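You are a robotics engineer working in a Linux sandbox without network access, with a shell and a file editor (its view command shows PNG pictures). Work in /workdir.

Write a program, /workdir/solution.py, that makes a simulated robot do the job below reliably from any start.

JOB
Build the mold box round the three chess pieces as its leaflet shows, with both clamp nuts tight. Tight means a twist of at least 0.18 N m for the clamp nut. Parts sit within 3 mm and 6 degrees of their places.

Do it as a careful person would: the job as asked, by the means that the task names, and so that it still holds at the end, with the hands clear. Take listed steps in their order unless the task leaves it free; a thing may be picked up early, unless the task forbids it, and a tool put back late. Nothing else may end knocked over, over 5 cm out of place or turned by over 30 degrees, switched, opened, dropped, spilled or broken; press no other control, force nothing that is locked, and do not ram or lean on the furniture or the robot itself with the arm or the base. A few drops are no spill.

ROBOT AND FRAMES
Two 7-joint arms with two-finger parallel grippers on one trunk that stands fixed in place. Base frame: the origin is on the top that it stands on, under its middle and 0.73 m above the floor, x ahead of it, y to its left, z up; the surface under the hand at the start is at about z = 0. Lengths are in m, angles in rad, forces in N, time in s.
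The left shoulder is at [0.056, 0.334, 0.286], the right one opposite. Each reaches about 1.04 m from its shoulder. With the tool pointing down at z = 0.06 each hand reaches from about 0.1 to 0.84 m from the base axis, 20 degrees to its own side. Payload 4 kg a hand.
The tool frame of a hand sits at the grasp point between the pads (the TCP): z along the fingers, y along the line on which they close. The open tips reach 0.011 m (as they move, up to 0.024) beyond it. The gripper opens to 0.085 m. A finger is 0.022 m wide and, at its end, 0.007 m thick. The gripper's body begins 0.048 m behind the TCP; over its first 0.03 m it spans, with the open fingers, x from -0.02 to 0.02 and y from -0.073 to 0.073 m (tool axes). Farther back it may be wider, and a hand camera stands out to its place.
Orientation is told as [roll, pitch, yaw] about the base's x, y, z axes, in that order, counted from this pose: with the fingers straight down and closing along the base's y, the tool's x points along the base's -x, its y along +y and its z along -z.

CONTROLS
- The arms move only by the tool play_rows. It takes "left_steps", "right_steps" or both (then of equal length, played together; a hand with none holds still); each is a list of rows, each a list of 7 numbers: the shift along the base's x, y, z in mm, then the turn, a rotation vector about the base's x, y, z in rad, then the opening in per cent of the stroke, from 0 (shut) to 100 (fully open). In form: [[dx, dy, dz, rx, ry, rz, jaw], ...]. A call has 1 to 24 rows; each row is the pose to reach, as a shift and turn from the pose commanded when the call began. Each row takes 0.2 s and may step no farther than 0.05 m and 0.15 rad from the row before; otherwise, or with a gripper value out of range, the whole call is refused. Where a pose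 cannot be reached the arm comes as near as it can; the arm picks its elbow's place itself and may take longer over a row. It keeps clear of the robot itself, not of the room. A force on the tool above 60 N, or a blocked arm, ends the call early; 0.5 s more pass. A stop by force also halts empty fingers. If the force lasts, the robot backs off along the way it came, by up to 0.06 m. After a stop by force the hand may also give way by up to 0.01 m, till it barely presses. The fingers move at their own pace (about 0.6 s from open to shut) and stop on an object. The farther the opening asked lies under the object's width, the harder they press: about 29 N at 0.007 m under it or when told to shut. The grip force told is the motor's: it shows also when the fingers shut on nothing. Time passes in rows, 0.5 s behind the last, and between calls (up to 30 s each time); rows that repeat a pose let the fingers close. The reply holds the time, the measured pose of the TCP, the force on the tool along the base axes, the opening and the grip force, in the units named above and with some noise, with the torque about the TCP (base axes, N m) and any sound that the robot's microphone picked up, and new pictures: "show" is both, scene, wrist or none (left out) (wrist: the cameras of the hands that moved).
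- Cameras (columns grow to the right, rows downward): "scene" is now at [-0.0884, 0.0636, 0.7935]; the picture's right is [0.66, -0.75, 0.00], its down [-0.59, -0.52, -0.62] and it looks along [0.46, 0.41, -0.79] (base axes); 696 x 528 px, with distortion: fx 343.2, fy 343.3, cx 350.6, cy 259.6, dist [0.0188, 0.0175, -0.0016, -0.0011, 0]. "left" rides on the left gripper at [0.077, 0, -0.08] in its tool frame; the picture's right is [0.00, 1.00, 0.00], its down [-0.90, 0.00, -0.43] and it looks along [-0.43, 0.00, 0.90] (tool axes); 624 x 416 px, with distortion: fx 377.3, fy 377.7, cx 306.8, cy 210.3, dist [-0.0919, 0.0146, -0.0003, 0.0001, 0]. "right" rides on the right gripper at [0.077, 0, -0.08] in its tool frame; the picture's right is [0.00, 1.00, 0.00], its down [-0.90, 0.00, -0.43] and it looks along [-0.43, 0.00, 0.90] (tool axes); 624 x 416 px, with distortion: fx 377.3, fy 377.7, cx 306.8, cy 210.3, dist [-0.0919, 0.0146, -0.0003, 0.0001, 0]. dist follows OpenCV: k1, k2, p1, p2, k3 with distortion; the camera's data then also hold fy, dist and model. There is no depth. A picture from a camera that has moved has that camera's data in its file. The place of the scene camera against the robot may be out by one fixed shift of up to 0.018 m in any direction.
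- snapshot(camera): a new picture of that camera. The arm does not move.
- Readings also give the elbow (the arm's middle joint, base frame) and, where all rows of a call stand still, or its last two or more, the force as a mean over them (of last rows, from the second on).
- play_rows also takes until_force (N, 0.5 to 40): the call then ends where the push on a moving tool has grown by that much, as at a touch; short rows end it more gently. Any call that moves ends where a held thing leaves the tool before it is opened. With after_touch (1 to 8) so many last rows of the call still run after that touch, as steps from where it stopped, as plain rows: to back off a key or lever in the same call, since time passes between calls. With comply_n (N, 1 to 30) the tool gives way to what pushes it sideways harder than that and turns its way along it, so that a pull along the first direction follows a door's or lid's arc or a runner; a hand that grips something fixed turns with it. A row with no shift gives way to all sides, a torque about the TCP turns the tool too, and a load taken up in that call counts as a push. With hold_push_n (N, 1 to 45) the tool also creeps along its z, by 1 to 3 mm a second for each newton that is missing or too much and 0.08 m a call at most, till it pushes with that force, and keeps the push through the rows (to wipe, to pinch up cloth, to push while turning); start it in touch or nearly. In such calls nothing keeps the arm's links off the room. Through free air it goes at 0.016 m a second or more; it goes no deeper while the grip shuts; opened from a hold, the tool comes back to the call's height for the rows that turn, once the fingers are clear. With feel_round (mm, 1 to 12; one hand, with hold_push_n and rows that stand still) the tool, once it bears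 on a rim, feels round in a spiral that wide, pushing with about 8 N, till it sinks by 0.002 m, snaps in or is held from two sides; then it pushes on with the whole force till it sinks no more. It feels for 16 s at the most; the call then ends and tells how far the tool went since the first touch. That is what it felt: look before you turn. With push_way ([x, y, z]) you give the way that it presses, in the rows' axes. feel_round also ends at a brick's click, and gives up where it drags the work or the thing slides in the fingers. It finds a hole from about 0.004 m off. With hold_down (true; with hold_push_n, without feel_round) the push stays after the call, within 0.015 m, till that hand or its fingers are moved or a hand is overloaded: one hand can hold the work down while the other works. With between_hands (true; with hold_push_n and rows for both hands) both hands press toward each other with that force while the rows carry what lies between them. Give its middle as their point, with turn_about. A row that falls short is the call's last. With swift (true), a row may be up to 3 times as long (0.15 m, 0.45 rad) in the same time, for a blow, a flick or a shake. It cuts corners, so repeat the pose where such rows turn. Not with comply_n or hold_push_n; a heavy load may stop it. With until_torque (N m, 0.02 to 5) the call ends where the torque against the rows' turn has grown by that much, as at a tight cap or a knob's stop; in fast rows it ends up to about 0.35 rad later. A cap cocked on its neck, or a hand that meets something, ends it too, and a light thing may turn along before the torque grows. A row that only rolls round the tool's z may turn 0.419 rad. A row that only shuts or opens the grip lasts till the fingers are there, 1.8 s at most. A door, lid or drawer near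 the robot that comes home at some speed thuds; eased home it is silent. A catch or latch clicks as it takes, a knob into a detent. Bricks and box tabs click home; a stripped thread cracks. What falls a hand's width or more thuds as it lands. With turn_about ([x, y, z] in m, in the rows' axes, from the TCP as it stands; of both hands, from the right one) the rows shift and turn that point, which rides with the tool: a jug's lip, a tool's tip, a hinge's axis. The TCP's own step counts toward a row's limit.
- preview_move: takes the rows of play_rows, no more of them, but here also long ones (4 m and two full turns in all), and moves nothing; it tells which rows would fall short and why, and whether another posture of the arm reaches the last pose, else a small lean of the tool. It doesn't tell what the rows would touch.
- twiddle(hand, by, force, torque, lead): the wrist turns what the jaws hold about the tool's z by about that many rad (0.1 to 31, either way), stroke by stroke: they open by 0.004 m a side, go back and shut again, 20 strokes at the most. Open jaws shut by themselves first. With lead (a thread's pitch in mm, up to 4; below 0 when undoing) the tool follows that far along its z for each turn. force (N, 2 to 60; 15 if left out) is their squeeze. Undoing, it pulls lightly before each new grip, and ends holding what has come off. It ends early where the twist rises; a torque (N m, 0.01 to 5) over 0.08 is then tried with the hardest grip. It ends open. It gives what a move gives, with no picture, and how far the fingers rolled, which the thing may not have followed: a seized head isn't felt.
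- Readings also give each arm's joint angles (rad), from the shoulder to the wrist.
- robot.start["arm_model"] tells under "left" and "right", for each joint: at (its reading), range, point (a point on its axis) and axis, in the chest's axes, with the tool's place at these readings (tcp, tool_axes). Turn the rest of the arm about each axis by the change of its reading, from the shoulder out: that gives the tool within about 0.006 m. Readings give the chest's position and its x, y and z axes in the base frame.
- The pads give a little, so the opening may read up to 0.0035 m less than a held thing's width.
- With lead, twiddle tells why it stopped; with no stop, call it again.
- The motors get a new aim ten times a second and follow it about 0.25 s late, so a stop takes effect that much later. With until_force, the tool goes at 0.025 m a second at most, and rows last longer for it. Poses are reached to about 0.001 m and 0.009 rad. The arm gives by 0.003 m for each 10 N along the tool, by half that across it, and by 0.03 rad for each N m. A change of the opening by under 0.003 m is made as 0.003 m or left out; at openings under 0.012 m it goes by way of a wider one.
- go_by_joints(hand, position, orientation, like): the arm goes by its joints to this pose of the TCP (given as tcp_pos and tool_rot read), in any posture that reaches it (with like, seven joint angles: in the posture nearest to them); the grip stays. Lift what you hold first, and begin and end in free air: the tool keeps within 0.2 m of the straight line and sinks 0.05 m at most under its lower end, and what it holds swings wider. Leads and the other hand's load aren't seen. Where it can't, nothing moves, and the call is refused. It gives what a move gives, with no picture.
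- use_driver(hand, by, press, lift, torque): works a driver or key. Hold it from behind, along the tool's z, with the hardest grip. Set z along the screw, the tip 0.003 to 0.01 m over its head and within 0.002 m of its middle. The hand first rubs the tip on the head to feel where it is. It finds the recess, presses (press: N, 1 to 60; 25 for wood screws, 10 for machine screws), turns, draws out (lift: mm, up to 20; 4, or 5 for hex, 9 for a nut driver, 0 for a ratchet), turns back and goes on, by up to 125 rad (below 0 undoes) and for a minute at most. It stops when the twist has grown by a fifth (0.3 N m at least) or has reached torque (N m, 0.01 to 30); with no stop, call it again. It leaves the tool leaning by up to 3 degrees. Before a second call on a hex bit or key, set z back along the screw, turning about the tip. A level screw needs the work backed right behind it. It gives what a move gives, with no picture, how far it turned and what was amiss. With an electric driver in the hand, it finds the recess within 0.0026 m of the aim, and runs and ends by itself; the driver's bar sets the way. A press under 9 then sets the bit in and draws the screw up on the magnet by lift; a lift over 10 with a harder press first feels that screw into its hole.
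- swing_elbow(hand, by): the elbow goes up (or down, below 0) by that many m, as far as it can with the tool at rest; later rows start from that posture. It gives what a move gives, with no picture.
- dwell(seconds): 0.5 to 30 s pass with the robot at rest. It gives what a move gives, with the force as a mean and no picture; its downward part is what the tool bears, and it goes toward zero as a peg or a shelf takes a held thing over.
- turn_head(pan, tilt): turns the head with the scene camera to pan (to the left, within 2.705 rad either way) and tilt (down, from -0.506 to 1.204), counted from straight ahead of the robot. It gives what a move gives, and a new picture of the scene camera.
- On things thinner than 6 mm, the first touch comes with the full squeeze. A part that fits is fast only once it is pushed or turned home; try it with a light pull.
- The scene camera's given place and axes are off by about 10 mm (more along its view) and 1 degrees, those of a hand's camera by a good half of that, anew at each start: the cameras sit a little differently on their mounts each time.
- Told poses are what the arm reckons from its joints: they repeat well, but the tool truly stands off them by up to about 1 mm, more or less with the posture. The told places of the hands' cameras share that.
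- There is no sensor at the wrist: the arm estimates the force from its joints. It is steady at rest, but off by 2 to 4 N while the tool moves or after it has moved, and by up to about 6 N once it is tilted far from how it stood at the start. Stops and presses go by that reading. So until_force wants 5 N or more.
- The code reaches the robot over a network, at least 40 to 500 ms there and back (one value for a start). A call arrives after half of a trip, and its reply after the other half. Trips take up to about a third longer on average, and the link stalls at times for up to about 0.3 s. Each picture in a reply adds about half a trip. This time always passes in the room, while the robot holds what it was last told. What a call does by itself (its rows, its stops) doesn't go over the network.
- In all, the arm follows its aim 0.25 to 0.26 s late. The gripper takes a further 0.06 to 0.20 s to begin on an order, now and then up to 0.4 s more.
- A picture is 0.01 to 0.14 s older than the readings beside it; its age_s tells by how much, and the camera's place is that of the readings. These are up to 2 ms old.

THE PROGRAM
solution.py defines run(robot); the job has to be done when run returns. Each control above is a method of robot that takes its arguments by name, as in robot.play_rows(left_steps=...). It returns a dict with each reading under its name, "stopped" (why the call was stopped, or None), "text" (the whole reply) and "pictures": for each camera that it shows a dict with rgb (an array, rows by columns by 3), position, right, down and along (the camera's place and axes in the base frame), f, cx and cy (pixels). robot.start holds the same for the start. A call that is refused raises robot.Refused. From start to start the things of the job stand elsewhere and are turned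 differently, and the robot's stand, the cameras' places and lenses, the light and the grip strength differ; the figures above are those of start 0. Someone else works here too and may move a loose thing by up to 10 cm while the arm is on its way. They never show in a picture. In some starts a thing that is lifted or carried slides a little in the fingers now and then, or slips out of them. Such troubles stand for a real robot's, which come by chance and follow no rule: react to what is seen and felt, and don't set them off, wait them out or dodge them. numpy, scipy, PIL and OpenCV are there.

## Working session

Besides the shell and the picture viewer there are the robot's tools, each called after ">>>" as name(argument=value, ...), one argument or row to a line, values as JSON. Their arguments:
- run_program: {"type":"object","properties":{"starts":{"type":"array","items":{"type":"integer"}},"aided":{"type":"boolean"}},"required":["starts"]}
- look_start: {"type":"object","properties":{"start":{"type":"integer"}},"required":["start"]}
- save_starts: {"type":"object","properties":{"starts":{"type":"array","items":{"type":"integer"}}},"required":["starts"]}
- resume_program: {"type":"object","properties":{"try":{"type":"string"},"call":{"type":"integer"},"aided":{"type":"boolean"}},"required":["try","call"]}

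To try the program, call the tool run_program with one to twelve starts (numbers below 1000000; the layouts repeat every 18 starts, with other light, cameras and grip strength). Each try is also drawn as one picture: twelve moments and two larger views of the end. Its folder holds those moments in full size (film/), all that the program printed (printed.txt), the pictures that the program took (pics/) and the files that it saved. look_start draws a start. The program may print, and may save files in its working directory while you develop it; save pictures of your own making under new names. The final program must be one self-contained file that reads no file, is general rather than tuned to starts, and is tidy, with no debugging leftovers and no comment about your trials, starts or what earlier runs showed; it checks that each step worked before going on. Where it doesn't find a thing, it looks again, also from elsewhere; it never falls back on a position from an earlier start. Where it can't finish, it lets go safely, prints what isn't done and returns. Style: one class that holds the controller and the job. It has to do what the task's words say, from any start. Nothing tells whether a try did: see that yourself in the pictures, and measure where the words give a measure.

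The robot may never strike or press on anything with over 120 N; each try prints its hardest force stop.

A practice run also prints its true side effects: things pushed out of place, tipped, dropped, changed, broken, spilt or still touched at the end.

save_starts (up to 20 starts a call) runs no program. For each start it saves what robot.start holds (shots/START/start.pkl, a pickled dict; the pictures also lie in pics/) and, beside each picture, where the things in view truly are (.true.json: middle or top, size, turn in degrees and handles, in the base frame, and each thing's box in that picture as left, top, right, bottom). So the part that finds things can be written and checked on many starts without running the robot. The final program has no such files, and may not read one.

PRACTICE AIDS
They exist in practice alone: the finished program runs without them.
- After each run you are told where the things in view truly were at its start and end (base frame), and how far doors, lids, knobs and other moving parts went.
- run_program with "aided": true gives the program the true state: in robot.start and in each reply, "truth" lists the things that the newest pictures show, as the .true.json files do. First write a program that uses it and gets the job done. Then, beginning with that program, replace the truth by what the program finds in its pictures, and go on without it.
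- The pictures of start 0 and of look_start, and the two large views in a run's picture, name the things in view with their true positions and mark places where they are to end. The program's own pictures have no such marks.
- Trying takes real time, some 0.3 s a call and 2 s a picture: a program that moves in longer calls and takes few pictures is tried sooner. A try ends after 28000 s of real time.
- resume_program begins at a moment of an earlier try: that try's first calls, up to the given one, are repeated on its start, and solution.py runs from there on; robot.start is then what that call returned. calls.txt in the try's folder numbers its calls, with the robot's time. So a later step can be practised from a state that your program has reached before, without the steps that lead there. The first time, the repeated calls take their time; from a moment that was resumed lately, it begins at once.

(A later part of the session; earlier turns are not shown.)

```bash
cd /workdir; cat dev/x_giveup.py dev/x_short.py dev/x_drop.py dev/resume.py; cat dev/hook.py; grep -E "GIVE UP|TROUBLE" runs/033_start12[68]/printed.txt
```

```text
# practice: treat some loads as shifted, and lay them down askew
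_GU = SimpleNamespace(kinds=None)
_fg = MoldBoxBuilder.feel_grip
def _feel_or_give_up(self, hand, view):
    result = _fg(self, hand, view)
    if _GU.kinds is None:
        rng = _GU.rng = np.random.default_rng(int(self.robot.start["pictures"]["scene"]["f"] * 1e4) + 1)
        _GU.kinds = [rng.choice(["rook", "bishop", "pawn", "post"]), rng.choice(["short wall", "long wall"])] + ["frame"] * (rng.random() < 0.3)
    if self.load.kind in _GU.kinds:
        _GU.kinds.remove(self.load.kind); _log("GIVE UP", self.load.kind)
        try: self.give_up_grip(hand)
        finally:
            home = self.load.home
            if self.load.kind != "frame":
                axis = home.pose[:3, 0] if "wall" in self.load.kind else (home.pose @ inverse(self.load.grip))[:3, 1]
                home.pose = pose_of(home.pose[:3, 3], turn(axis * _GU.rng.choice([-1, 1]) * (0.25 if "wall" in self.load.kind else 0.6)) @ home.pose[:3, :3])
    return result
MoldBoxBuilder.feel_grip = _feel_or_give_up

# practice: stop once the frame is on
_adv2 = MoldBoxBuilder.advance
MoldBoxBuilder.advance = lambda self: False if self.seats[-3].part and not self.upset else _adv2(self)

# practice drops
_DROP = SimpleNamespace(rng=None, left=3, p=0.2, share=0.5)
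_rise = MoldBoxBuilder.rise
def _rise_or_drop(self, hand):
    if _DROP.rng is None:
        _DROP.rng = np.random.default_rng(int(self.robot.start["pictures"]["scene"]["f"] * 1e4))
        if _DROP.rng.random() > _DROP.share: _DROP.left = 0
        _log("drops planned", _DROP.left)
    if __import__("sys")._getframe(1).f_code.co_name == "pick" and _DROP.left and _DROP.rng.random() < _DROP.p:
        _DROP.left -= 1
        short = -self.headroom(hand, self.tool(hand)); poses = paced(line(self.tool(hand), shifted(self.tool(hand), UP * short)), 0.015, True)
        k = min(_DROP.rng.choice([4, 4, 6, 9]), len(poses) - 1); poses = poses[:k + 1] + [poses[k]] * 2
        self.call("play_rows", **{hand + "_steps": [self.row(hand, p, 0 if i < k else self.load.width + 0.006) for i, p in enumerate(poses)]})
        self.set_jaws(hand, 0); _log("DROPPED", self.load.kind, k)
        return
    _rise(self, hand)
MoldBoxBuilder.rise = _rise_or_drop
import sys,glob,base64,zlib
run,n=sys.argv[1],int(sys.argv[2])
d=glob.glob(f"/workdir/runs/{run}*")[0]
b=base64.b64encode(zlib.compress(open(f"{d}/state_{n:03d}.pkl","rb").read())).decode()
open("/workdir/dev/res.py","w").write(f"\n_RESUME = ({n}, {b!r})\n")
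print(d,len(b))


# ======== DEV HOOK (not part of the final program) ========
import time as _time, traceback as _tb, pickle as _pickle
np.set_printoptions(precision=3, suppress=True, linewidth=200)
_NAMES = {"base": "mold base", "rook": "resin rook", "bishop": "resin bishop", "pawn": "resin pawn", "post": "corner post",
          "frame": "top frame", "nut": "clamp nut", "long wall": "long wall", "short wall": "short wall", "leaflet": "leaflet"}
def _show(pose):
    return f'{np.round(pose[:3,3]*1000,1)} {np.round(np.degrees(Rotation.from_matrix(pose[:3,:3]).as_euler("xyz")),1)}'
_S = SimpleNamespace(job=None, n=0, truth={}, view=0, cpu=_time.process_time(), drawn=0, wall=_time.time())
def _log(*a):
    print(f'[{_S.n:3d} t{_S.job.readings["t"]:.0f} c{_time.process_time()-_S.cpu:.0f} w{_time.time()-_S.wall:.0f}]', *a, flush=True)
class _Robot:
    def __init__(s, r): s.r = r; s.start = r.start; s.Refused = r.Refused; s.note(r.start)
    def note(s, reply):
        if reply.get("truth"): _S.truth = reply["truth"]
    def __getattr__(s, name):
        def f(**k):
            _S.n += 1
            reply = getattr(s.r, name)(**k); s.note(reply)
            if name == "twiddle": _log("   tw", round(k["by"], 2), k["torque"], reply.get("fingers rolled"), reply.get("strokes"), reply.get(k["hand"] + "_grip_force"))
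            if name == "play_rows" and "feel_round" in k: _log("   feel", reply["text"][-200:].replace("\n", " | "))
            if reply.get("sound") or "sound" in reply.get("text", "") or "heard" in reply.get("text", ""): _log("   SOUND", reply.get("sound"), reply["text"][-160:].replace("\n", " | "))
            if reply.get("stopped"):
                h = k.get("hand") or ("left" if "left_steps" in k else "right")
                _log("   stopped", name, reply["stopped"], reply.get(h + "_tcp_pos"), reply.get(h + "_ft_force"), reply.get(h + "_gripper_width"))
            return reply
        return f
def _err(thing, pose=None):
    pose = thing.pose if pose is None else pose
    if thing.kind not in _NAMES: return ""
    m = carry(pose, KINDS[thing.kind].middle)
    ts = [t for t in _S.truth if t["name"] == _NAMES.get(thing.kind)]
    if thing.kind == "leaflet": m = carry(pose, (0, 0.0965, 0.1325))
    if not ts: return ""
    t = min(ts, key=lambda t: np.linalg.norm(m - t["centre"]))
    return f'err {np.round((m - t["centre"]) * 1000, 1)} yaw {(np.degrees(yaw_of(pose)) - t["yaw"] + 180) % 360 - 180:.0f} tilt {t["tilt"]}'
def _draw(view, bodies, name, others=()):
    im = cv2.resize(np.clip(view.rgb[..., ::-1], 0, 255).astype("u1"), None, fx=1.5, fy=1.5, interpolation=cv2.INTER_CUBIC)
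    for k, (m, p) in enumerate(bodies):
        for q in outline(view, m, p, list(others) + bodies[:k] + bodies[k+1:]).pixels:
            cv2.circle(im, tuple(np.round((q + 0.5) * 1.5 - 0.5).astype(int)), 1, (0, 0, 255), -1)
    cv2.imwrite(f"d{_S.n:03d}_{name}.jpg", im)
def _wrap(name, after):
    old = getattr(MoldBoxBuilder, name)
    def new(self, *a, **k):
        t = _time.process_time(); r = old(self, *a, **k); _S.cpu += _time.process_time() - _time.process_time()
        after(self, r, *a, **k); return r
    setattr(MoldBoxBuilder, name, new)
def _things(self, *a, **k):
    for t in self.things: _log("  ", t.kind, _show(t.pose), t.sure, _err(t))
_wrap("get_bearings", lambda s, r: (_log("mounts", {h: _show(m) for h, m in s.mounts.items()}), _things(s)))
_wrap("survey", _things)
_wrap("find_base", lambda s, r, v: _log("find_base", v.camera, _show(r.pose), round(r.support, 2), r.count, round(r.miss, 2)))
_wrap("unwind", lambda s, r, h, *a: _log("unwind", h, np.round(s.joints(h), 2)))
_wrap("swing", lambda s, r, h, *a: r or _log("SWING refused", h, np.round(a[0], 2)))
_wrap("travel", lambda s, r, h, g: _log("travel", h, np.round(g[:3, 3], 3), np.round(tool_angles(g), 2), "J", np.round(s.joints(h), 2)))
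def _say(p):
    if not p: return "NONE"
    a, b = p.part.pose @ p.grasp, p.place.holder.pose @ p.way @ p.grasp
    return f"{p.part.kind} {p.part.pose[:2, 3].round(3)} {p.cost:.2f} {p.hand} lean {np.degrees(np.arccos(-a[2,2])):.0f}/{np.degrees(np.arccos(-b[2,2])):.0f} w{p.width*1000:.0f} {'CRAMPED' * p.cramped} -> {p.place.holder.kind} {pose_at(p.place)[:3,3].round(3)} tilt {np.degrees(tilt_of(p.place.pose)):.0f}"
_wrap("plan_for", lambda s, r, *a: _log("plan", _say(r)))
_wrap("plan_step", lambda s, r, *a: _log("plan_step", _say(r)))
_wrap("approach", lambda s, r, *a: _log("approached", _say(r)))
_wrap("measure", lambda s, r, p, v: (_log("measure", p.kind, r, _show(p.pose), _err(p)), _draw(v, [body_of(p)], "measure", s.bodies(p))))
_wrap("pick", lambda s, r, p: _log("picked", p.part.kind, "width", s.width(p.hand), "grip", _show(p.part.grip)))
_wrap("feel_grip", lambda s, r, h, v: (_log("  grip", _show(s.load.grip), round(r.support, 2), r.count, round(r.miss, 2), "w", s.width(h), _err(s.load, r.pose)),
      _draw(v, [(face_of(s.load), r.pose)], "grip", s.bodies(s.load))))
_wrap("track", lambda s, r, h, *a: _log("  track", h.kind, r, _show(h.pose), _err(h)))
_wrap("insert", lambda s, r, h, p, w: _log("inserted", p.kind, p.holder.kind, s.readings[h + "_ft_force"]))
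_wrap("fill", lambda s, r, seats: _AID and _log("filled", [(t["name"], np.round(1000 * carry(inverse(s.base.pose), t["centre"]), 1), t["tilt"], t["foot_top_z"]) for t in _S.truth if t["name"] in [_NAMES[q.kind] for q in seats]]))
def _tr(self, *names):
    return [(t["name"][-5:], np.round(1000 * carry(inverse(self.base.pose), t["centre"]), 1).tolist(), t["yaw"], t["tilt"]) for t in _S.truth if t["name"] in names]
_wrap("sits", lambda s, r, seat, v: r or (_log("  sits", seat.kind, seat.pose[:2, 3], r), r is False and _draw(v, [(KINDS[seat.kind].face, seat.part.pose)], "sits_" + seat.kind[:4], s.bodies(seat.part))))
_wrap("inspect", lambda s, r: _log("inspected"))
_wrap("twiddle", lambda s, r, h, turns, torque: (_log("twiddle", h, turns, torque, r, _show(s.tool(h))), _AID and (s.call("snapshot", camera=h), _log("     ", _tr(s, "clamp nut", "top frame", "mold base")))))
_wrap("deliver", lambda s, r, h, p, w: _log("delivered", p.kind, p.holder.kind, _show(pose_at(p))))
_wrap("press_home", lambda s, r, h, seat: _log("pressed", s.tool(h)[2, 3].round(4), s.readings[h + "_ft_force"]))
_wrap("tighten", lambda s, r, seat: _log("TIGHTEN", seat.pose[0, 3], r))
_wrap("crank", lambda s, r, h: _log("  crank"))
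TIME_LIMIT = 2300
_wrap("seek", lambda s, r, k: _log("sought", k))
_wrap("examine", lambda s, r, names, spots, *a: _log("examined", names, spots[16].round(3)))
_wrap("settle", lambda s, r, name, pose: _log("SETTLE", name, _show(pose), "astray" * s.things[-1].astray, _err(s.things[-1])))
_wrap("forget", lambda s, r, p: _log("  forget", p.kind, p.pose[:3, 3].round(3)))
def _dump(self, *a):
    state = {k: v for k, v in vars(self).items() if k not in ("robot", "overview", "album")}
    state["readings"] = {k: v for k, v in state["readings"].items() if k not in ("pictures", "truth")}
    _pickle.dump(state, open(f"state_{_S.n:03d}.pkl", "wb"))
_wrap("advance", _dump)
_adv = MoldBoxBuilder.advance
def _advance(self):
    try: return _adv(self)
    except Exception as e:
        _log("TROUBLE", repr(e))
        if not isinstance(e, RuntimeError): _tb.print_exc(file=__import__("sys").stdout)
        raise
MoldBoxBuilder.advance = _advance
_oldshows = shows_part
def shows_part(view, part, others):
    before = part.pose; r = _oldshows(view, part, others)
    _log("  shows", part.kind, r, np.round(1000 * (part.pose - before)[:3, 3], 1), _err(part))
    if not r: _draw(view, [body_of(part)], "shows", others)
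    return r
_AID = False
_RESUME = None
_look = MoldBoxBuilder.look
def _looked(self, camera, picture=None):
    view = _look(self, camera, picture)
    state = dict(n=_S.n, camera=camera, pose=view.pose, told=view.told, cast=np.median(self.casts[camera], axis=0), things=[dict(vars(t)) for t in self.things],
                 load=self.load and dict(vars(self.load)), tool=camera in HANDS and self.tool(camera), width=camera in HANDS and self.width(camera), truth=_S.truth)
    with open("looks.pkl", "ab") as f: _pickle.dump(state, f)
    return view
MoldBoxBuilder.look = _looked
def run(robot):
    global _AID
    print("wall", _time.strftime("%H:%M:%S"), __import__("os").getcwd())
    _AID = bool(robot.start.get("truth"))
    if _RESUME:
        import base64, zlib
        _S.job = MoldBoxBuilder.__new__(MoldBoxBuilder)
        vars(_S.job).update(_pickle.loads(zlib.decompress(base64.b64decode(_RESUME[1]))), robot=_Robot(robot), overview=[], album=[])
        _S.job.readings.update(robot.start); _S.n = _RESUME[0]
        if "_after_resume" in globals(): _after_resume(_S.job)
    else:
        _S.job = MoldBoxBuilder(_Robot(robot))
    try: _S.job.run()
    except Exception: _tb.print_exc(file=__import__("sys").stdout)
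    _log("end")
    print(" " * 2500 * (not _RESUME) + "end")
runs/033_start126/printed.txt:[ 64 t198 c30 w214] GIVE UP rook
runs/033_start126/printed.txt:[ 64 t198 c31 w215] TROUBLE RuntimeError('the rook has shifted in the fingers')
runs/033_start126/printed.txt:[225 t550 c75 w617] GIVE UP short wall
runs/033_start126/printed.txt:[225 t550 c76 w618] TROUBLE RuntimeError('the short wall has shifted in the fingers')
runs/033_start126/printed.txt:[385 t897 c131 w992] GIVE UP frame
runs/033_start126/printed.txt:[385 t897 c132 w992] TROUBLE RuntimeError('the frame has shifted in the fingers')
runs/033_start128/printed.txt:[ 94 t248 c31 w253] GIVE UP bishop
runs/033_start128/printed.txt:[ 94 t248 c31 w253] TROUBLE RuntimeError('the bishop has shifted in the fingers')
runs/033_start128/printed.txt:[248 t576 c54 w586] GIVE UP short wall
runs/033_start128/printed.txt:[248 t576 c54 w587] TROUBLE RuntimeError('the short wall has shifted in the fingers')
```

```bash
cd /workdir; dev/build.sh; awk 'length>120 {print FILENAME": "FNR": "length}' src/*.py; python3 - <<'EOF'
import ast,re
s=open('/workdir/solution.py').read(); t=ast.parse(s)
names=[n.name for n in ast.walk(t) if isinstance(n,(ast.FunctionDef,ast.ClassDef))]
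for n in t.body:
    if isinstance(n,ast.Assign):
        for x in ast.walk(n.targets[0]):
            if isinstance(x,ast.Name): names.append(x.id)
    if isinstance(n,(ast.Import,ast.ImportFrom)): names+= [a.asname or a.name for a in n.names]
print([n for n in names if len(re.findall(r'\b'+n+r'\b',s))<2])
for f in ast.walk(t):
    if isinstance(f,ast.FunctionDef):
        st={x.id for x in ast.walk(f) if isinstance(x,ast.Name) and isinstance(x.ctx,ast.Store)}|{a.arg for a in f.args.args}
        ld={x.id for x in ast.walk(f) if isinstance(x,ast.Name) and isinstance(x.ctx,ast.Load)}
        if st-ld-{'_','self'}: print(f.name,st-ld)
EOF
cat src/10_geometry.py; sed -n 1,230p src/40_vision.py
```

```text
src/40_vision.py: 47: 121
src/40_vision.py: 310: 125
src/40_vision.py: 385: 121
src/50_class.py: 99: 121
src/50_class.py: 147: 121
src/50_class.py: 161: 121
src/50_class.py: 173: 121
src/50_class.py: 247: 126
src/50_class.py: 315: 121
src/50_class.py: 355: 127
src/50_class.py: 380: 122
src/50_class.py: 472: 123
src/50_class.py: 541: 126
src/50_class.py: 726: 125
src/50_class.py: 736: 124
src/50_class.py: 752: 121
src/50_class.py: 862: 126
['__init__', 'CAMERA_LOOKS']

# ----------------------------------------------------------------------------
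# Poses (4 x 4 matrices) and meshes
# ----------------------------------------------------------------------------

UP = np.array([0.0, 0.0, 1.0])
TOOL_DOWN = np.diag([-1.0, 1.0, -1.0])


def pose_of(position=(0, 0, 0), rotation=None):
    pose = np.eye(4)
    pose[:3, 3] = position
    if rotation is not None:
        pose[:3, :3] = rotation
    return pose


def turn(vector):
    return cv2.Rodrigues(np.asarray(vector, float))[0]


def turn_vector(rotation):
    return Rotation.from_matrix(rotation).as_rotvec()


def flat_pose(x, y, z=0.0, yaw=0.0):
    return pose_of((x, y, z), turn((0, 0, yaw)))


def nudge(six):
    """The pose of a shift (three numbers) and a turn (three more)."""
    return pose_of(six[:3], turn(six[3:]))


def shifted(pose, shift):
    return pose_of(pose[:3, 3] + shift, pose[:3, :3])


def inverse(pose):
    return pose_of(-pose[:3, :3].T @ pose[:3, 3], pose[:3, :3].T)


def carry(pose, points):
    return np.asarray(points) @ pose[:3, :3].T + pose[:3, 3]


def turned_over(pose, point, axis, angle=np.pi):
    """A pose turned about an axis through a point, both in its own frame."""
    rotation = turn(angle * np.asarray(axis) / np.linalg.norm(axis))
    return pose @ pose_of(point - rotation @ point, rotation)


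def levelled(pose, z=None):
    return flat_pose(*pose[:2, 3], pose[2, 3] if z is None else z, yaw_of(pose))


def yaw_of(pose):
    return np.arctan2(pose[1, 0], pose[0, 0])


def tilt_of(pose):
    return np.arccos(np.clip(pose[2, 2], -1, 1))


def apart(a, b):
    """Level distance between two poses."""
    return np.hypot(*(a[:2, 3] - b[:2, 3]))


def distance_to_line(points, a, b):
    """The least distance from some points to the straight line between a and b."""
    along = np.clip((points - a) @ (b - a) / ((b - a) @ (b - a)), 0, 1)[:, None]
    return np.linalg.norm(points - a - along * (b - a), axis=1).min()


def rectangle(half_x, half_y, x=0.0, y=0.0):
    return np.array([[-1, -1], [1, -1], [1, 1], [-1, 1]]) * [half_x, half_y] + [x, y]


def circle(radius, x=0.0, y=0.0, sides=32):
    angle = np.arange(sides) * 2 * np.pi / sides
    radius = radius * (1 + np.pi ** 2 / (3 * sides ** 2))
    return radius * np.c_[np.cos(angle), np.sin(angle)] + [x, y]


def solid(shell, *holes, colour):
    """A closed mesh in m from rings (z, anticlockwise polygon) in mm, listed bottom up."""
    points, faces, ends = [], [], ([], [])
    for k, rings in enumerate((shell,) + holes):
        n, first = len(rings[0][1]), len(points)
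        for z, polygon in rings:
            points += [(x, y, z) for x, y in polygon]
        for low in range(first, len(points) - n, n):
            for i in range(n):
                a, b = low + i, low + (i + 1) % n
                pair = [(a, b, b + n), (a, b + n, a + n)]
                faces += [face[::-1] for face in pair] if k else pair
        ends[0].append(np.arange(first, first + n))
        ends[1].append(np.arange(len(points) - n, len(points)))
    points = np.array(points, float)
    for loops, order in zip(ends, (-1, 1)):
        index = np.concatenate(loops)
        for face in index[Delaunay(points[index, :2]).simplices]:
            middle = tuple(points[face, :2].mean(0))
            inside = sum(cv2.pointPolygonTest(points[loop, :2].astype("f4"), middle, False) > 0
                         for loop in loops)
            if inside == 1:
                faces.append(tuple(face[::order]))
    return mesh_of(points / 1000, np.array(faces), np.full(len(faces), colour))


def block(half_x, half_y, low, high, x=0.0, y=0.0, *, colour):
    polygon = rectangle(half_x, half_y, x, y)
    return solid([(low, polygon), (high, polygon)], colour=colour)


def turned(profile, x=0.0, y=0.0, sides=32):
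    """The rings of a lathe profile of (z, radius)."""
    return [(z, circle(radius, x, y, sides)) for z, radius in profile]


def mesh_of(points, faces, colours):
    owner = {(face[i], face[(i + 1) % 3]): k for k, face in enumerate(faces) for i in range(3)}
    edges = [(a, b, k, owner[b, a]) for (a, b), k in owner.items() if a < b and (b, a) in owner]
    return SimpleNamespace(points=points, faces=faces, colours=colours, edges=np.array(edges))


def joined(*meshes):
    firsts = np.cumsum([(0, 0)] + [(len(mesh.points), len(mesh.faces)) for mesh in meshes], axis=0)
    return SimpleNamespace(points=np.vstack([mesh.points for mesh in meshes]),
                           faces=np.vstack([mesh.faces + first[0] for mesh, first in zip(meshes, firsts)]),
                           edges=np.vstack([mesh.edges + first.repeat(2) for mesh, first in zip(meshes, firsts)]),
                           colours=np.concatenate([mesh.colours for mesh in meshes]))


def moved(mesh, pose):
    return SimpleNamespace(**{**vars(mesh), "points": carry(pose, mesh.points)})


def surface_points(mesh, spacing=0.003):
    points = []
    for a, b, c in mesh.points[mesh.faces]:
        steps = int(np.linalg.norm([b - a, c - a, c - b], axis=1).max() / spacing) + 1
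        u, v = np.array(np.triu_indices(steps + 1))[:, :, None] / steps
        points.append(a + u * (b - a) + (1 - v) * (c - a))
    points = np.vstack(points)
    return points[np.unique(np.round(points / spacing), axis=0, return_index=True)[1]]


# ----------------------------------------------------------------------------
# Vision. A body is a pair (mesh, pose); a view is a picture without distortion.
# ----------------------------------------------------------------------------

# The mix of red, green and blue that falls off at the rim of each colour.
EDGE_KEYS = {BLUE: (-1, 0, 1), WHITE: (1, 0, 0), PURPLE: (0.8, -1, 0.2), GREEN: (-0.5, 1, -0.5),
             IVORY: (1, 0, -1), YELLOW: (1, 0, -1), ORANGE: (1, -0.5, -0.5), WOOD: (1, 0, -1),
             PAPER: (0.2, 0.2, 0.2), SHINY: (0, 0, 0)}
# Least hue, greatest hue and least saturation.
HUES = {BLUE: (205, 240, 0.3), PURPLE: (246, 290, 0.22), GREEN: (105, 160, 0.2), IVORY: (32, 58, 0.12),
        YELLOW: (32, 58, 0.16), ORANGE: (15, 44, 0.62), WOOD: (18, 45, 0.2)}
WOOD_HUE = 39.5         # up to this hue, what lies on wood can't be told from it
# BLENDS[a, b]: a thing of colour a can't be made out next to one of colour b; the last column is the table.
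BLENDS = np.eye(PAPER + 1, PAPER + 2, dtype=bool)
BLENDS[:, [STEEL, BLACK, PAPER]] = True
BLENDS[np.ix_([IVORY, YELLOW, WOOD], [IVORY, YELLOW, ORANGE, WOOD])] = BLENDS[ORANGE, YELLOW] = True


def colour_cast(rgb):
    """The commonest near-grey of a picture, as a share of its green."""
    pixels = cv2.blur(rgb.astype("f4"), (5, 5))[::4, ::4].reshape(-1, 3)
    pixels = pixels[(pixels.min(1) > 35) & (pixels.max(1) < 240)]
    casts, cast = np.log(pixels / pixels[:, 1:2]), np.zeros(3)
    for radius in (0.22, 0.12, 0.07, 0.05, 0.04):
        near = casts[np.linalg.norm(casts - cast, axis=1) < radius]
        if len(near) > 50:
            cast = np.median(near, axis=0)
    return np.exp(cast)


def view_of(picture, cast):
    height, width = picture["rgb"].shape[:2]
    f, border = picture["f"], np.array([28, 18])
    lens = np.array([[f, 0, picture["cx"]], [0, picture.get("fy", f), picture["cy"]], [0, 0, 1]])
    centre = lens[:2, 2] + border
    u, v = cv2.initUndistortRectifyMap(
        lens, np.array(picture.get("dist", np.zeros(5)), float), None,
        np.array([[f, 0, centre[0]], [0, f, centre[1]], [0, 0, 1]]),
        (width + 2 * border[0], height + 2 * border[1]), cv2.CV_32FC1)
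    rgb = cv2.remap((picture["rgb"] / cast).astype("f4"), u, v, cv2.INTER_CUBIC, borderMode=cv2.BORDER_REPLICATE)
    axes = np.array([picture["right"], picture["down"], picture["along"]]).T
    told = pose_of(picture["position"], Rotation.from_matrix(axes).as_matrix())
    hsv = cv2.cvtColor(cv2.GaussianBlur(np.maximum(rgb, 0), (0, 0), 0.9) / 255, cv2.COLOR_RGB2HSV)
    return SimpleNamespace(rgb=rgb, hsv=hsv, f=f, centre=centre, told=told, pose=told, fingers=[],
                           glare=(rgb * cast).max(2) > 246, valid=(u > 1) & (u < width - 2) & (v > 1) & (v < height - 2))


def grown(mask, pixels):
    return cv2.dilate(mask.astype("u1"), np.ones((2 * pixels + 1,) * 2)) > 0


def paper_mask(view):
    """Where a picture is bright and has print on it."""
    grey = view.rgb.mean(2)
    blank = cv2.morphologyEx(grey, cv2.MORPH_CLOSE, np.ones((7, 7)))
    bright = blank > 1.35 * np.percentile(grey[view.valid], 30)
    printed = grown(bright & (grey < 0.7 * blank), 14) & bright & (view.hsv[..., 1] < 0.3)
    return ~grown(~grown(printed, 8), 8) & view.valid


def colour_mask(view, colour):
    if colour == PAPER:
        return paper_mask(view)
    low, high, vivid = HUES[colour]
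    hue, saturation, value = np.moveaxis(view.hsv, 2, 0)
    return (hue > low) & (hue < high) & (saturation > vivid) & (saturation * value > 0.035) & view.valid


def flatten(view, points):
    """Pixels of points in the camera's frame."""
    return points[..., :2] / np.maximum(points[..., 2:], 1e-3) * view.f + view.centre


def project(view, points):
    return flatten(view, carry(inverse(view.pose), points))


def on_level(view, pixel, z):
    ray = view.pose[:3, :3] @ np.r_[(np.asarray(pixel) - view.centre) / view.f, 1]
    return view.pose[:3, 3] + ray * (z - view.pose[2, 3]) / min(ray[2], -0.05)


def sample(image, pixels):
    grid = pixels.astype("f4")
    return cv2.remap(image.astype("f4", copy=False), grid[..., 0], grid[..., 1], cv2.INTER_LINEAR)


def front_faces(view, bodies):
    """The triangles that face the camera, in its frame, and their colours."""
    corners = np.concatenate([carry(inverse(view.pose) @ pose, mesh.points)[mesh.faces] for mesh, pose in bodies])
    front = np.linalg.det(corners) < -1e-14
    return corners[front], np.concatenate([mesh.colours for mesh, _ in bodies])[front]


def first_hit(view, corners, pixels):
    """For each pixel the nearest triangle (or -1) and its depth."""
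    flat = flatten(view, corners)
    near = np.flatnonzero(((flat.max(1) >= pixels.min(0)) & (flat.min(1) <= pixels.max(0))).all(1)
                          | (corners[..., 2].min(1) < 0.001))
    if not len(near):
        return np.full(len(pixels), -1), np.full(len(pixels), np.inf)
    rays = np.c_[(pixels - view.centre) / view.f, np.ones(len(pixels))].astype("f4")
    maps = np.linalg.inv(corners[near]).astype("f4")
    a, b, c = (rays @ maps[:, :, k].T for k in range(3))
    nearness = (a + b + c) * ((a >= 0) & (b >= 0) & (c >= 0))
    best = nearness.max(1)
    return np.where(best > 0, near[nearness.argmax(1)], -1), 1 / np.maximum(best, 1e-6)


def silhouette(view, bodies):
    mask = np.zeros(view.valid.shape, "u1")
    if bodies:
        corners = front_faces(view, bodies)[0]
        corners = corners[corners[..., 2].min(1) > 0.01]
        for triangle in np.round(flatten(view, corners) * 8).astype("i4"):
            cv2.fillConvexPoly(mask, triangle, 1, shift=3)
    return mask > 0


def plain_mask(view, colour, bodies):
    """Where a picture has a colour, but for what may be the wood among the bodies."""
    wood = [body for body in bodies if body[0].colours[0] == WOOD and BLENDS[colour, WOOD]]
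    woody = grown(silhouette(view, wood), 3) & ((view.hsv[..., 0] < WOOD_HUE) | view.glare) if wood else False
    return colour_mask(view, colour) > woody


def outline(view, mesh, pose, others, count=260):
    """Points on a body's rim that are in sight, with the outward normal in the picture."""
    points = carry(inverse(view.pose) @ pose, mesh.points)
    front = np.linalg.det(points[mesh.faces]) < 0
    a, b, face, other = mesh.edges.T
    rim = (front[face] != front[other]) & (np.minimum(points[a, 2], points[b, 2]) > 0.03)
    rim &= np.isin(mesh.colours[face], list(EDGE_KEYS))
    a, b, colour = np.where(front[face], a, b)[rim], np.where(front[face], b, a)[rim], mesh.colours[face[rim]]
    run = flatten(view, points[b]) - flatten(view, points[a])
    length = np.hypot(*run.T) + 1e-9
    spacing = np.clip(length.sum() / (3 * count), 1.5, 5.0)
    along = np.arange(spacing / 2, length.sum(), spacing)
    k = np.searchsorted(np.cumsum(length), along)
    t = 1 + (along - np.cumsum(length)[k]) / length[k]
    t = (t * points[a[k], 2] / (t * points[a[k], 2] + (1 - t) * points[b[k], 2]))[:, None]
    spots = points[a[k]] * (1 - t) + points[b[k]] * t
    pixels = flatten(view, spots)
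    inside = ((pixels > 5) & (pixels < np.array(view.valid.shape[::-1]) - 6)).all(1)
    k, spots, pixels = k[inside], spots[inside], pixels[inside]
    normals, seen = np.c_[-run[k, 1], run[k, 0]] / length[k, None], np.ones(len(k), bool)
    if len(k):
        corners, colours = front_faces(view, [(mesh, pose)] + others + view.fingers)
        colours = np.r_[colours, -1]
        seen = first_hit(view, corners, pixels + 0.05 * normals)[1] > spots[:, 2] - 0.001
        for offset in (-2, -1, 1, 3):
            beside = pixels + offset * normals
            there = colours[first_hit(view, corners, beside)[0]]
            seen &= there == colour[k] if offset < 0 else ~BLENDS[colour[k], there]
            seen &= view.valid[beside[:, 1].astype(int), beside[:, 0].astype(int)]
    return SimpleNamespace(points=carry(inverse(pose) @ view.pose, spots[seen]), pixels=pixels[seen],
                           normals=normals[seen], colours=colour[k][seen])


def find_edges(view, rim, reach):
    """How far along its normal each rim point has an edge in the picture, and how clear that is."""
    steps = np.arange(-reach - 1.5, reach + 1.51, 0.5)
    lines = rim.pixels[:, None] + steps[:, None] * rim.normals[:, None]
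    sideways = (rim.normals[:, ::-1] * [1, -1])[:, None]
    profiles = np.mean([sample(view.rgb, lines + side * sideways) for side in (-1.2, 0, 1.2)], axis=0)
    profiles = (profiles[:, 1:] + profiles[:, :-1]) / 2
    key = np.einsum("nsc,nc->ns", profiles, np.array([EDGE_KEYS[colour] for colour in rim.colours]))
    light = np.where(rim.colours[:, None] == PAPER, 1, profiles.sum(2) + 1)
    # This is nought where only the shading changes.
    drop = (key[:, :-3] * light[:, 3:] - key[:, 3:] * light[:, :-3]) / light.mean(1, keepdims=True)
    change = np.linalg.norm(profiles[:, :-3] - profiles[:, 3:], axis=2) / 2
    drop = np.where(rim.colours[:, None] == SHINY, change, drop)
    before, here, after, offsets = drop[:, :-2], drop[:, 1:-1], drop[:, 2:], steps[3:-3]
    peaks = np.where((here >= before) & (here > after), here, 0)
    best = np.arange(len(key)), (peaks * np.exp(-0.5 * (offsets / reach) ** 2)).argmax(1)
    bend = np.minimum(before[best] - 2 * here[best] + after[best], -1e-6)
    offset = offsets[best[1]] + np.clip(0.25 * (before[best] - after[best]) / bend, -0.25, 0.25)
    return offset, np.clip((peaks[best] - 3) / 8, 0, 1)


def fit(views, mesh, pose, doubt, others=(), reaches=(8, 4, 2.5), axes=None):
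    """Moves a body till its rim lies on the edges in the pictures.

    doubt: how far it may be from `pose` (three shifts and three turns, about the pose `axes`).
    The result's support is the share of the rim that the pictures bear out; its firmness is
    that share among the edges that hold the body in the level direction where it is least.
    """
    axes = pose_of(pose[:3, 3]) if axes is None else axes
    local, state = inverse(axes) @ pose, np.zeros(7)
    scale = np.r_[doubt, 0.25]
    result = nothing = SimpleNamespace(pose=pose, support=0.0, firmness=0.0, count=0, miss=np.inf)
    for reach in reaches:
        rows, offsets, weights = [], [], []
        for view in views:
            rim = outline(view, mesh, result.pose, list(others))
            if len(rim.pixels):
                offset, weight = find_edges(view, rim, reach)
                seen = carry(inverse(view.pose) @ result.pose, rim.points)
                pull = np.c_[rim.normals, -(rim.normals * seen[:, :2]).sum(1) / seen[:, 2]] * view.f / seen[:, 2:]
                pull = pull @ (view.pose[:3, :3].T @ axes[:3, :3])
                lever = carry(inverse(axes) @ result.pose, rim.points) - state[:3]
                rows.append(np.c_[pull, np.cross(lever, pull), rim.colours != WHITE])
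                offsets.append(offset - state[6] * (rim.colours != WHITE))
                weights.append(weight)
        if sum(map(len, rows)) < 12:
            return nothing
        rows, offsets, weights = np.vstack(rows) * scale, np.concatenate(offsets), np.concatenate(weights)
        trust, step = min(1.0, 60 / len(rows)) / 0.3 ** 2, np.zeros(7)
        for width in np.geomspace(reach, max(0.5, reach / 5), 5):
            robust = trust * weights / (1 + ((offsets - rows @ step) / width) ** 2) ** 2
            step = np.linalg.solve((rows.T * robust) @ rows + np.eye(7), (rows.T * robust) @ offsets - state / scale)
        state = state + step * scale
        misses = np.abs(offsets - rows @ step)
        borne, level = (misses < 1.0) & (weights > 0.2), rows[:, :2] / scale[:2]
        shares = np.linalg.solve(level.T @ level + np.eye(2), level[borne].T @ level[borne])
        result = SimpleNamespace(pose=axes @ nudge(state[:6]) @ local, count=len(rows), support=borne.mean(),
                                 firmness=np.linalg.eigvals(shares).real.min(),
                                 miss=np.mean(np.where(weights > 0.2, np.minimum(misses, 2), 2)))
    return result


def doubt_of(level, height, tilt, yaw):
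    """Doubts in mm and degrees as the six numbers that `fit` takes."""
    return np.r_[np.array([level, level, height]) / 1000, np.radians([tilt, tilt, yaw])]


def agreement(view, mesh, pose, others=()):
    """How well a body's colour fills just its shape in a picture, and the share of it that is in sight."""
```

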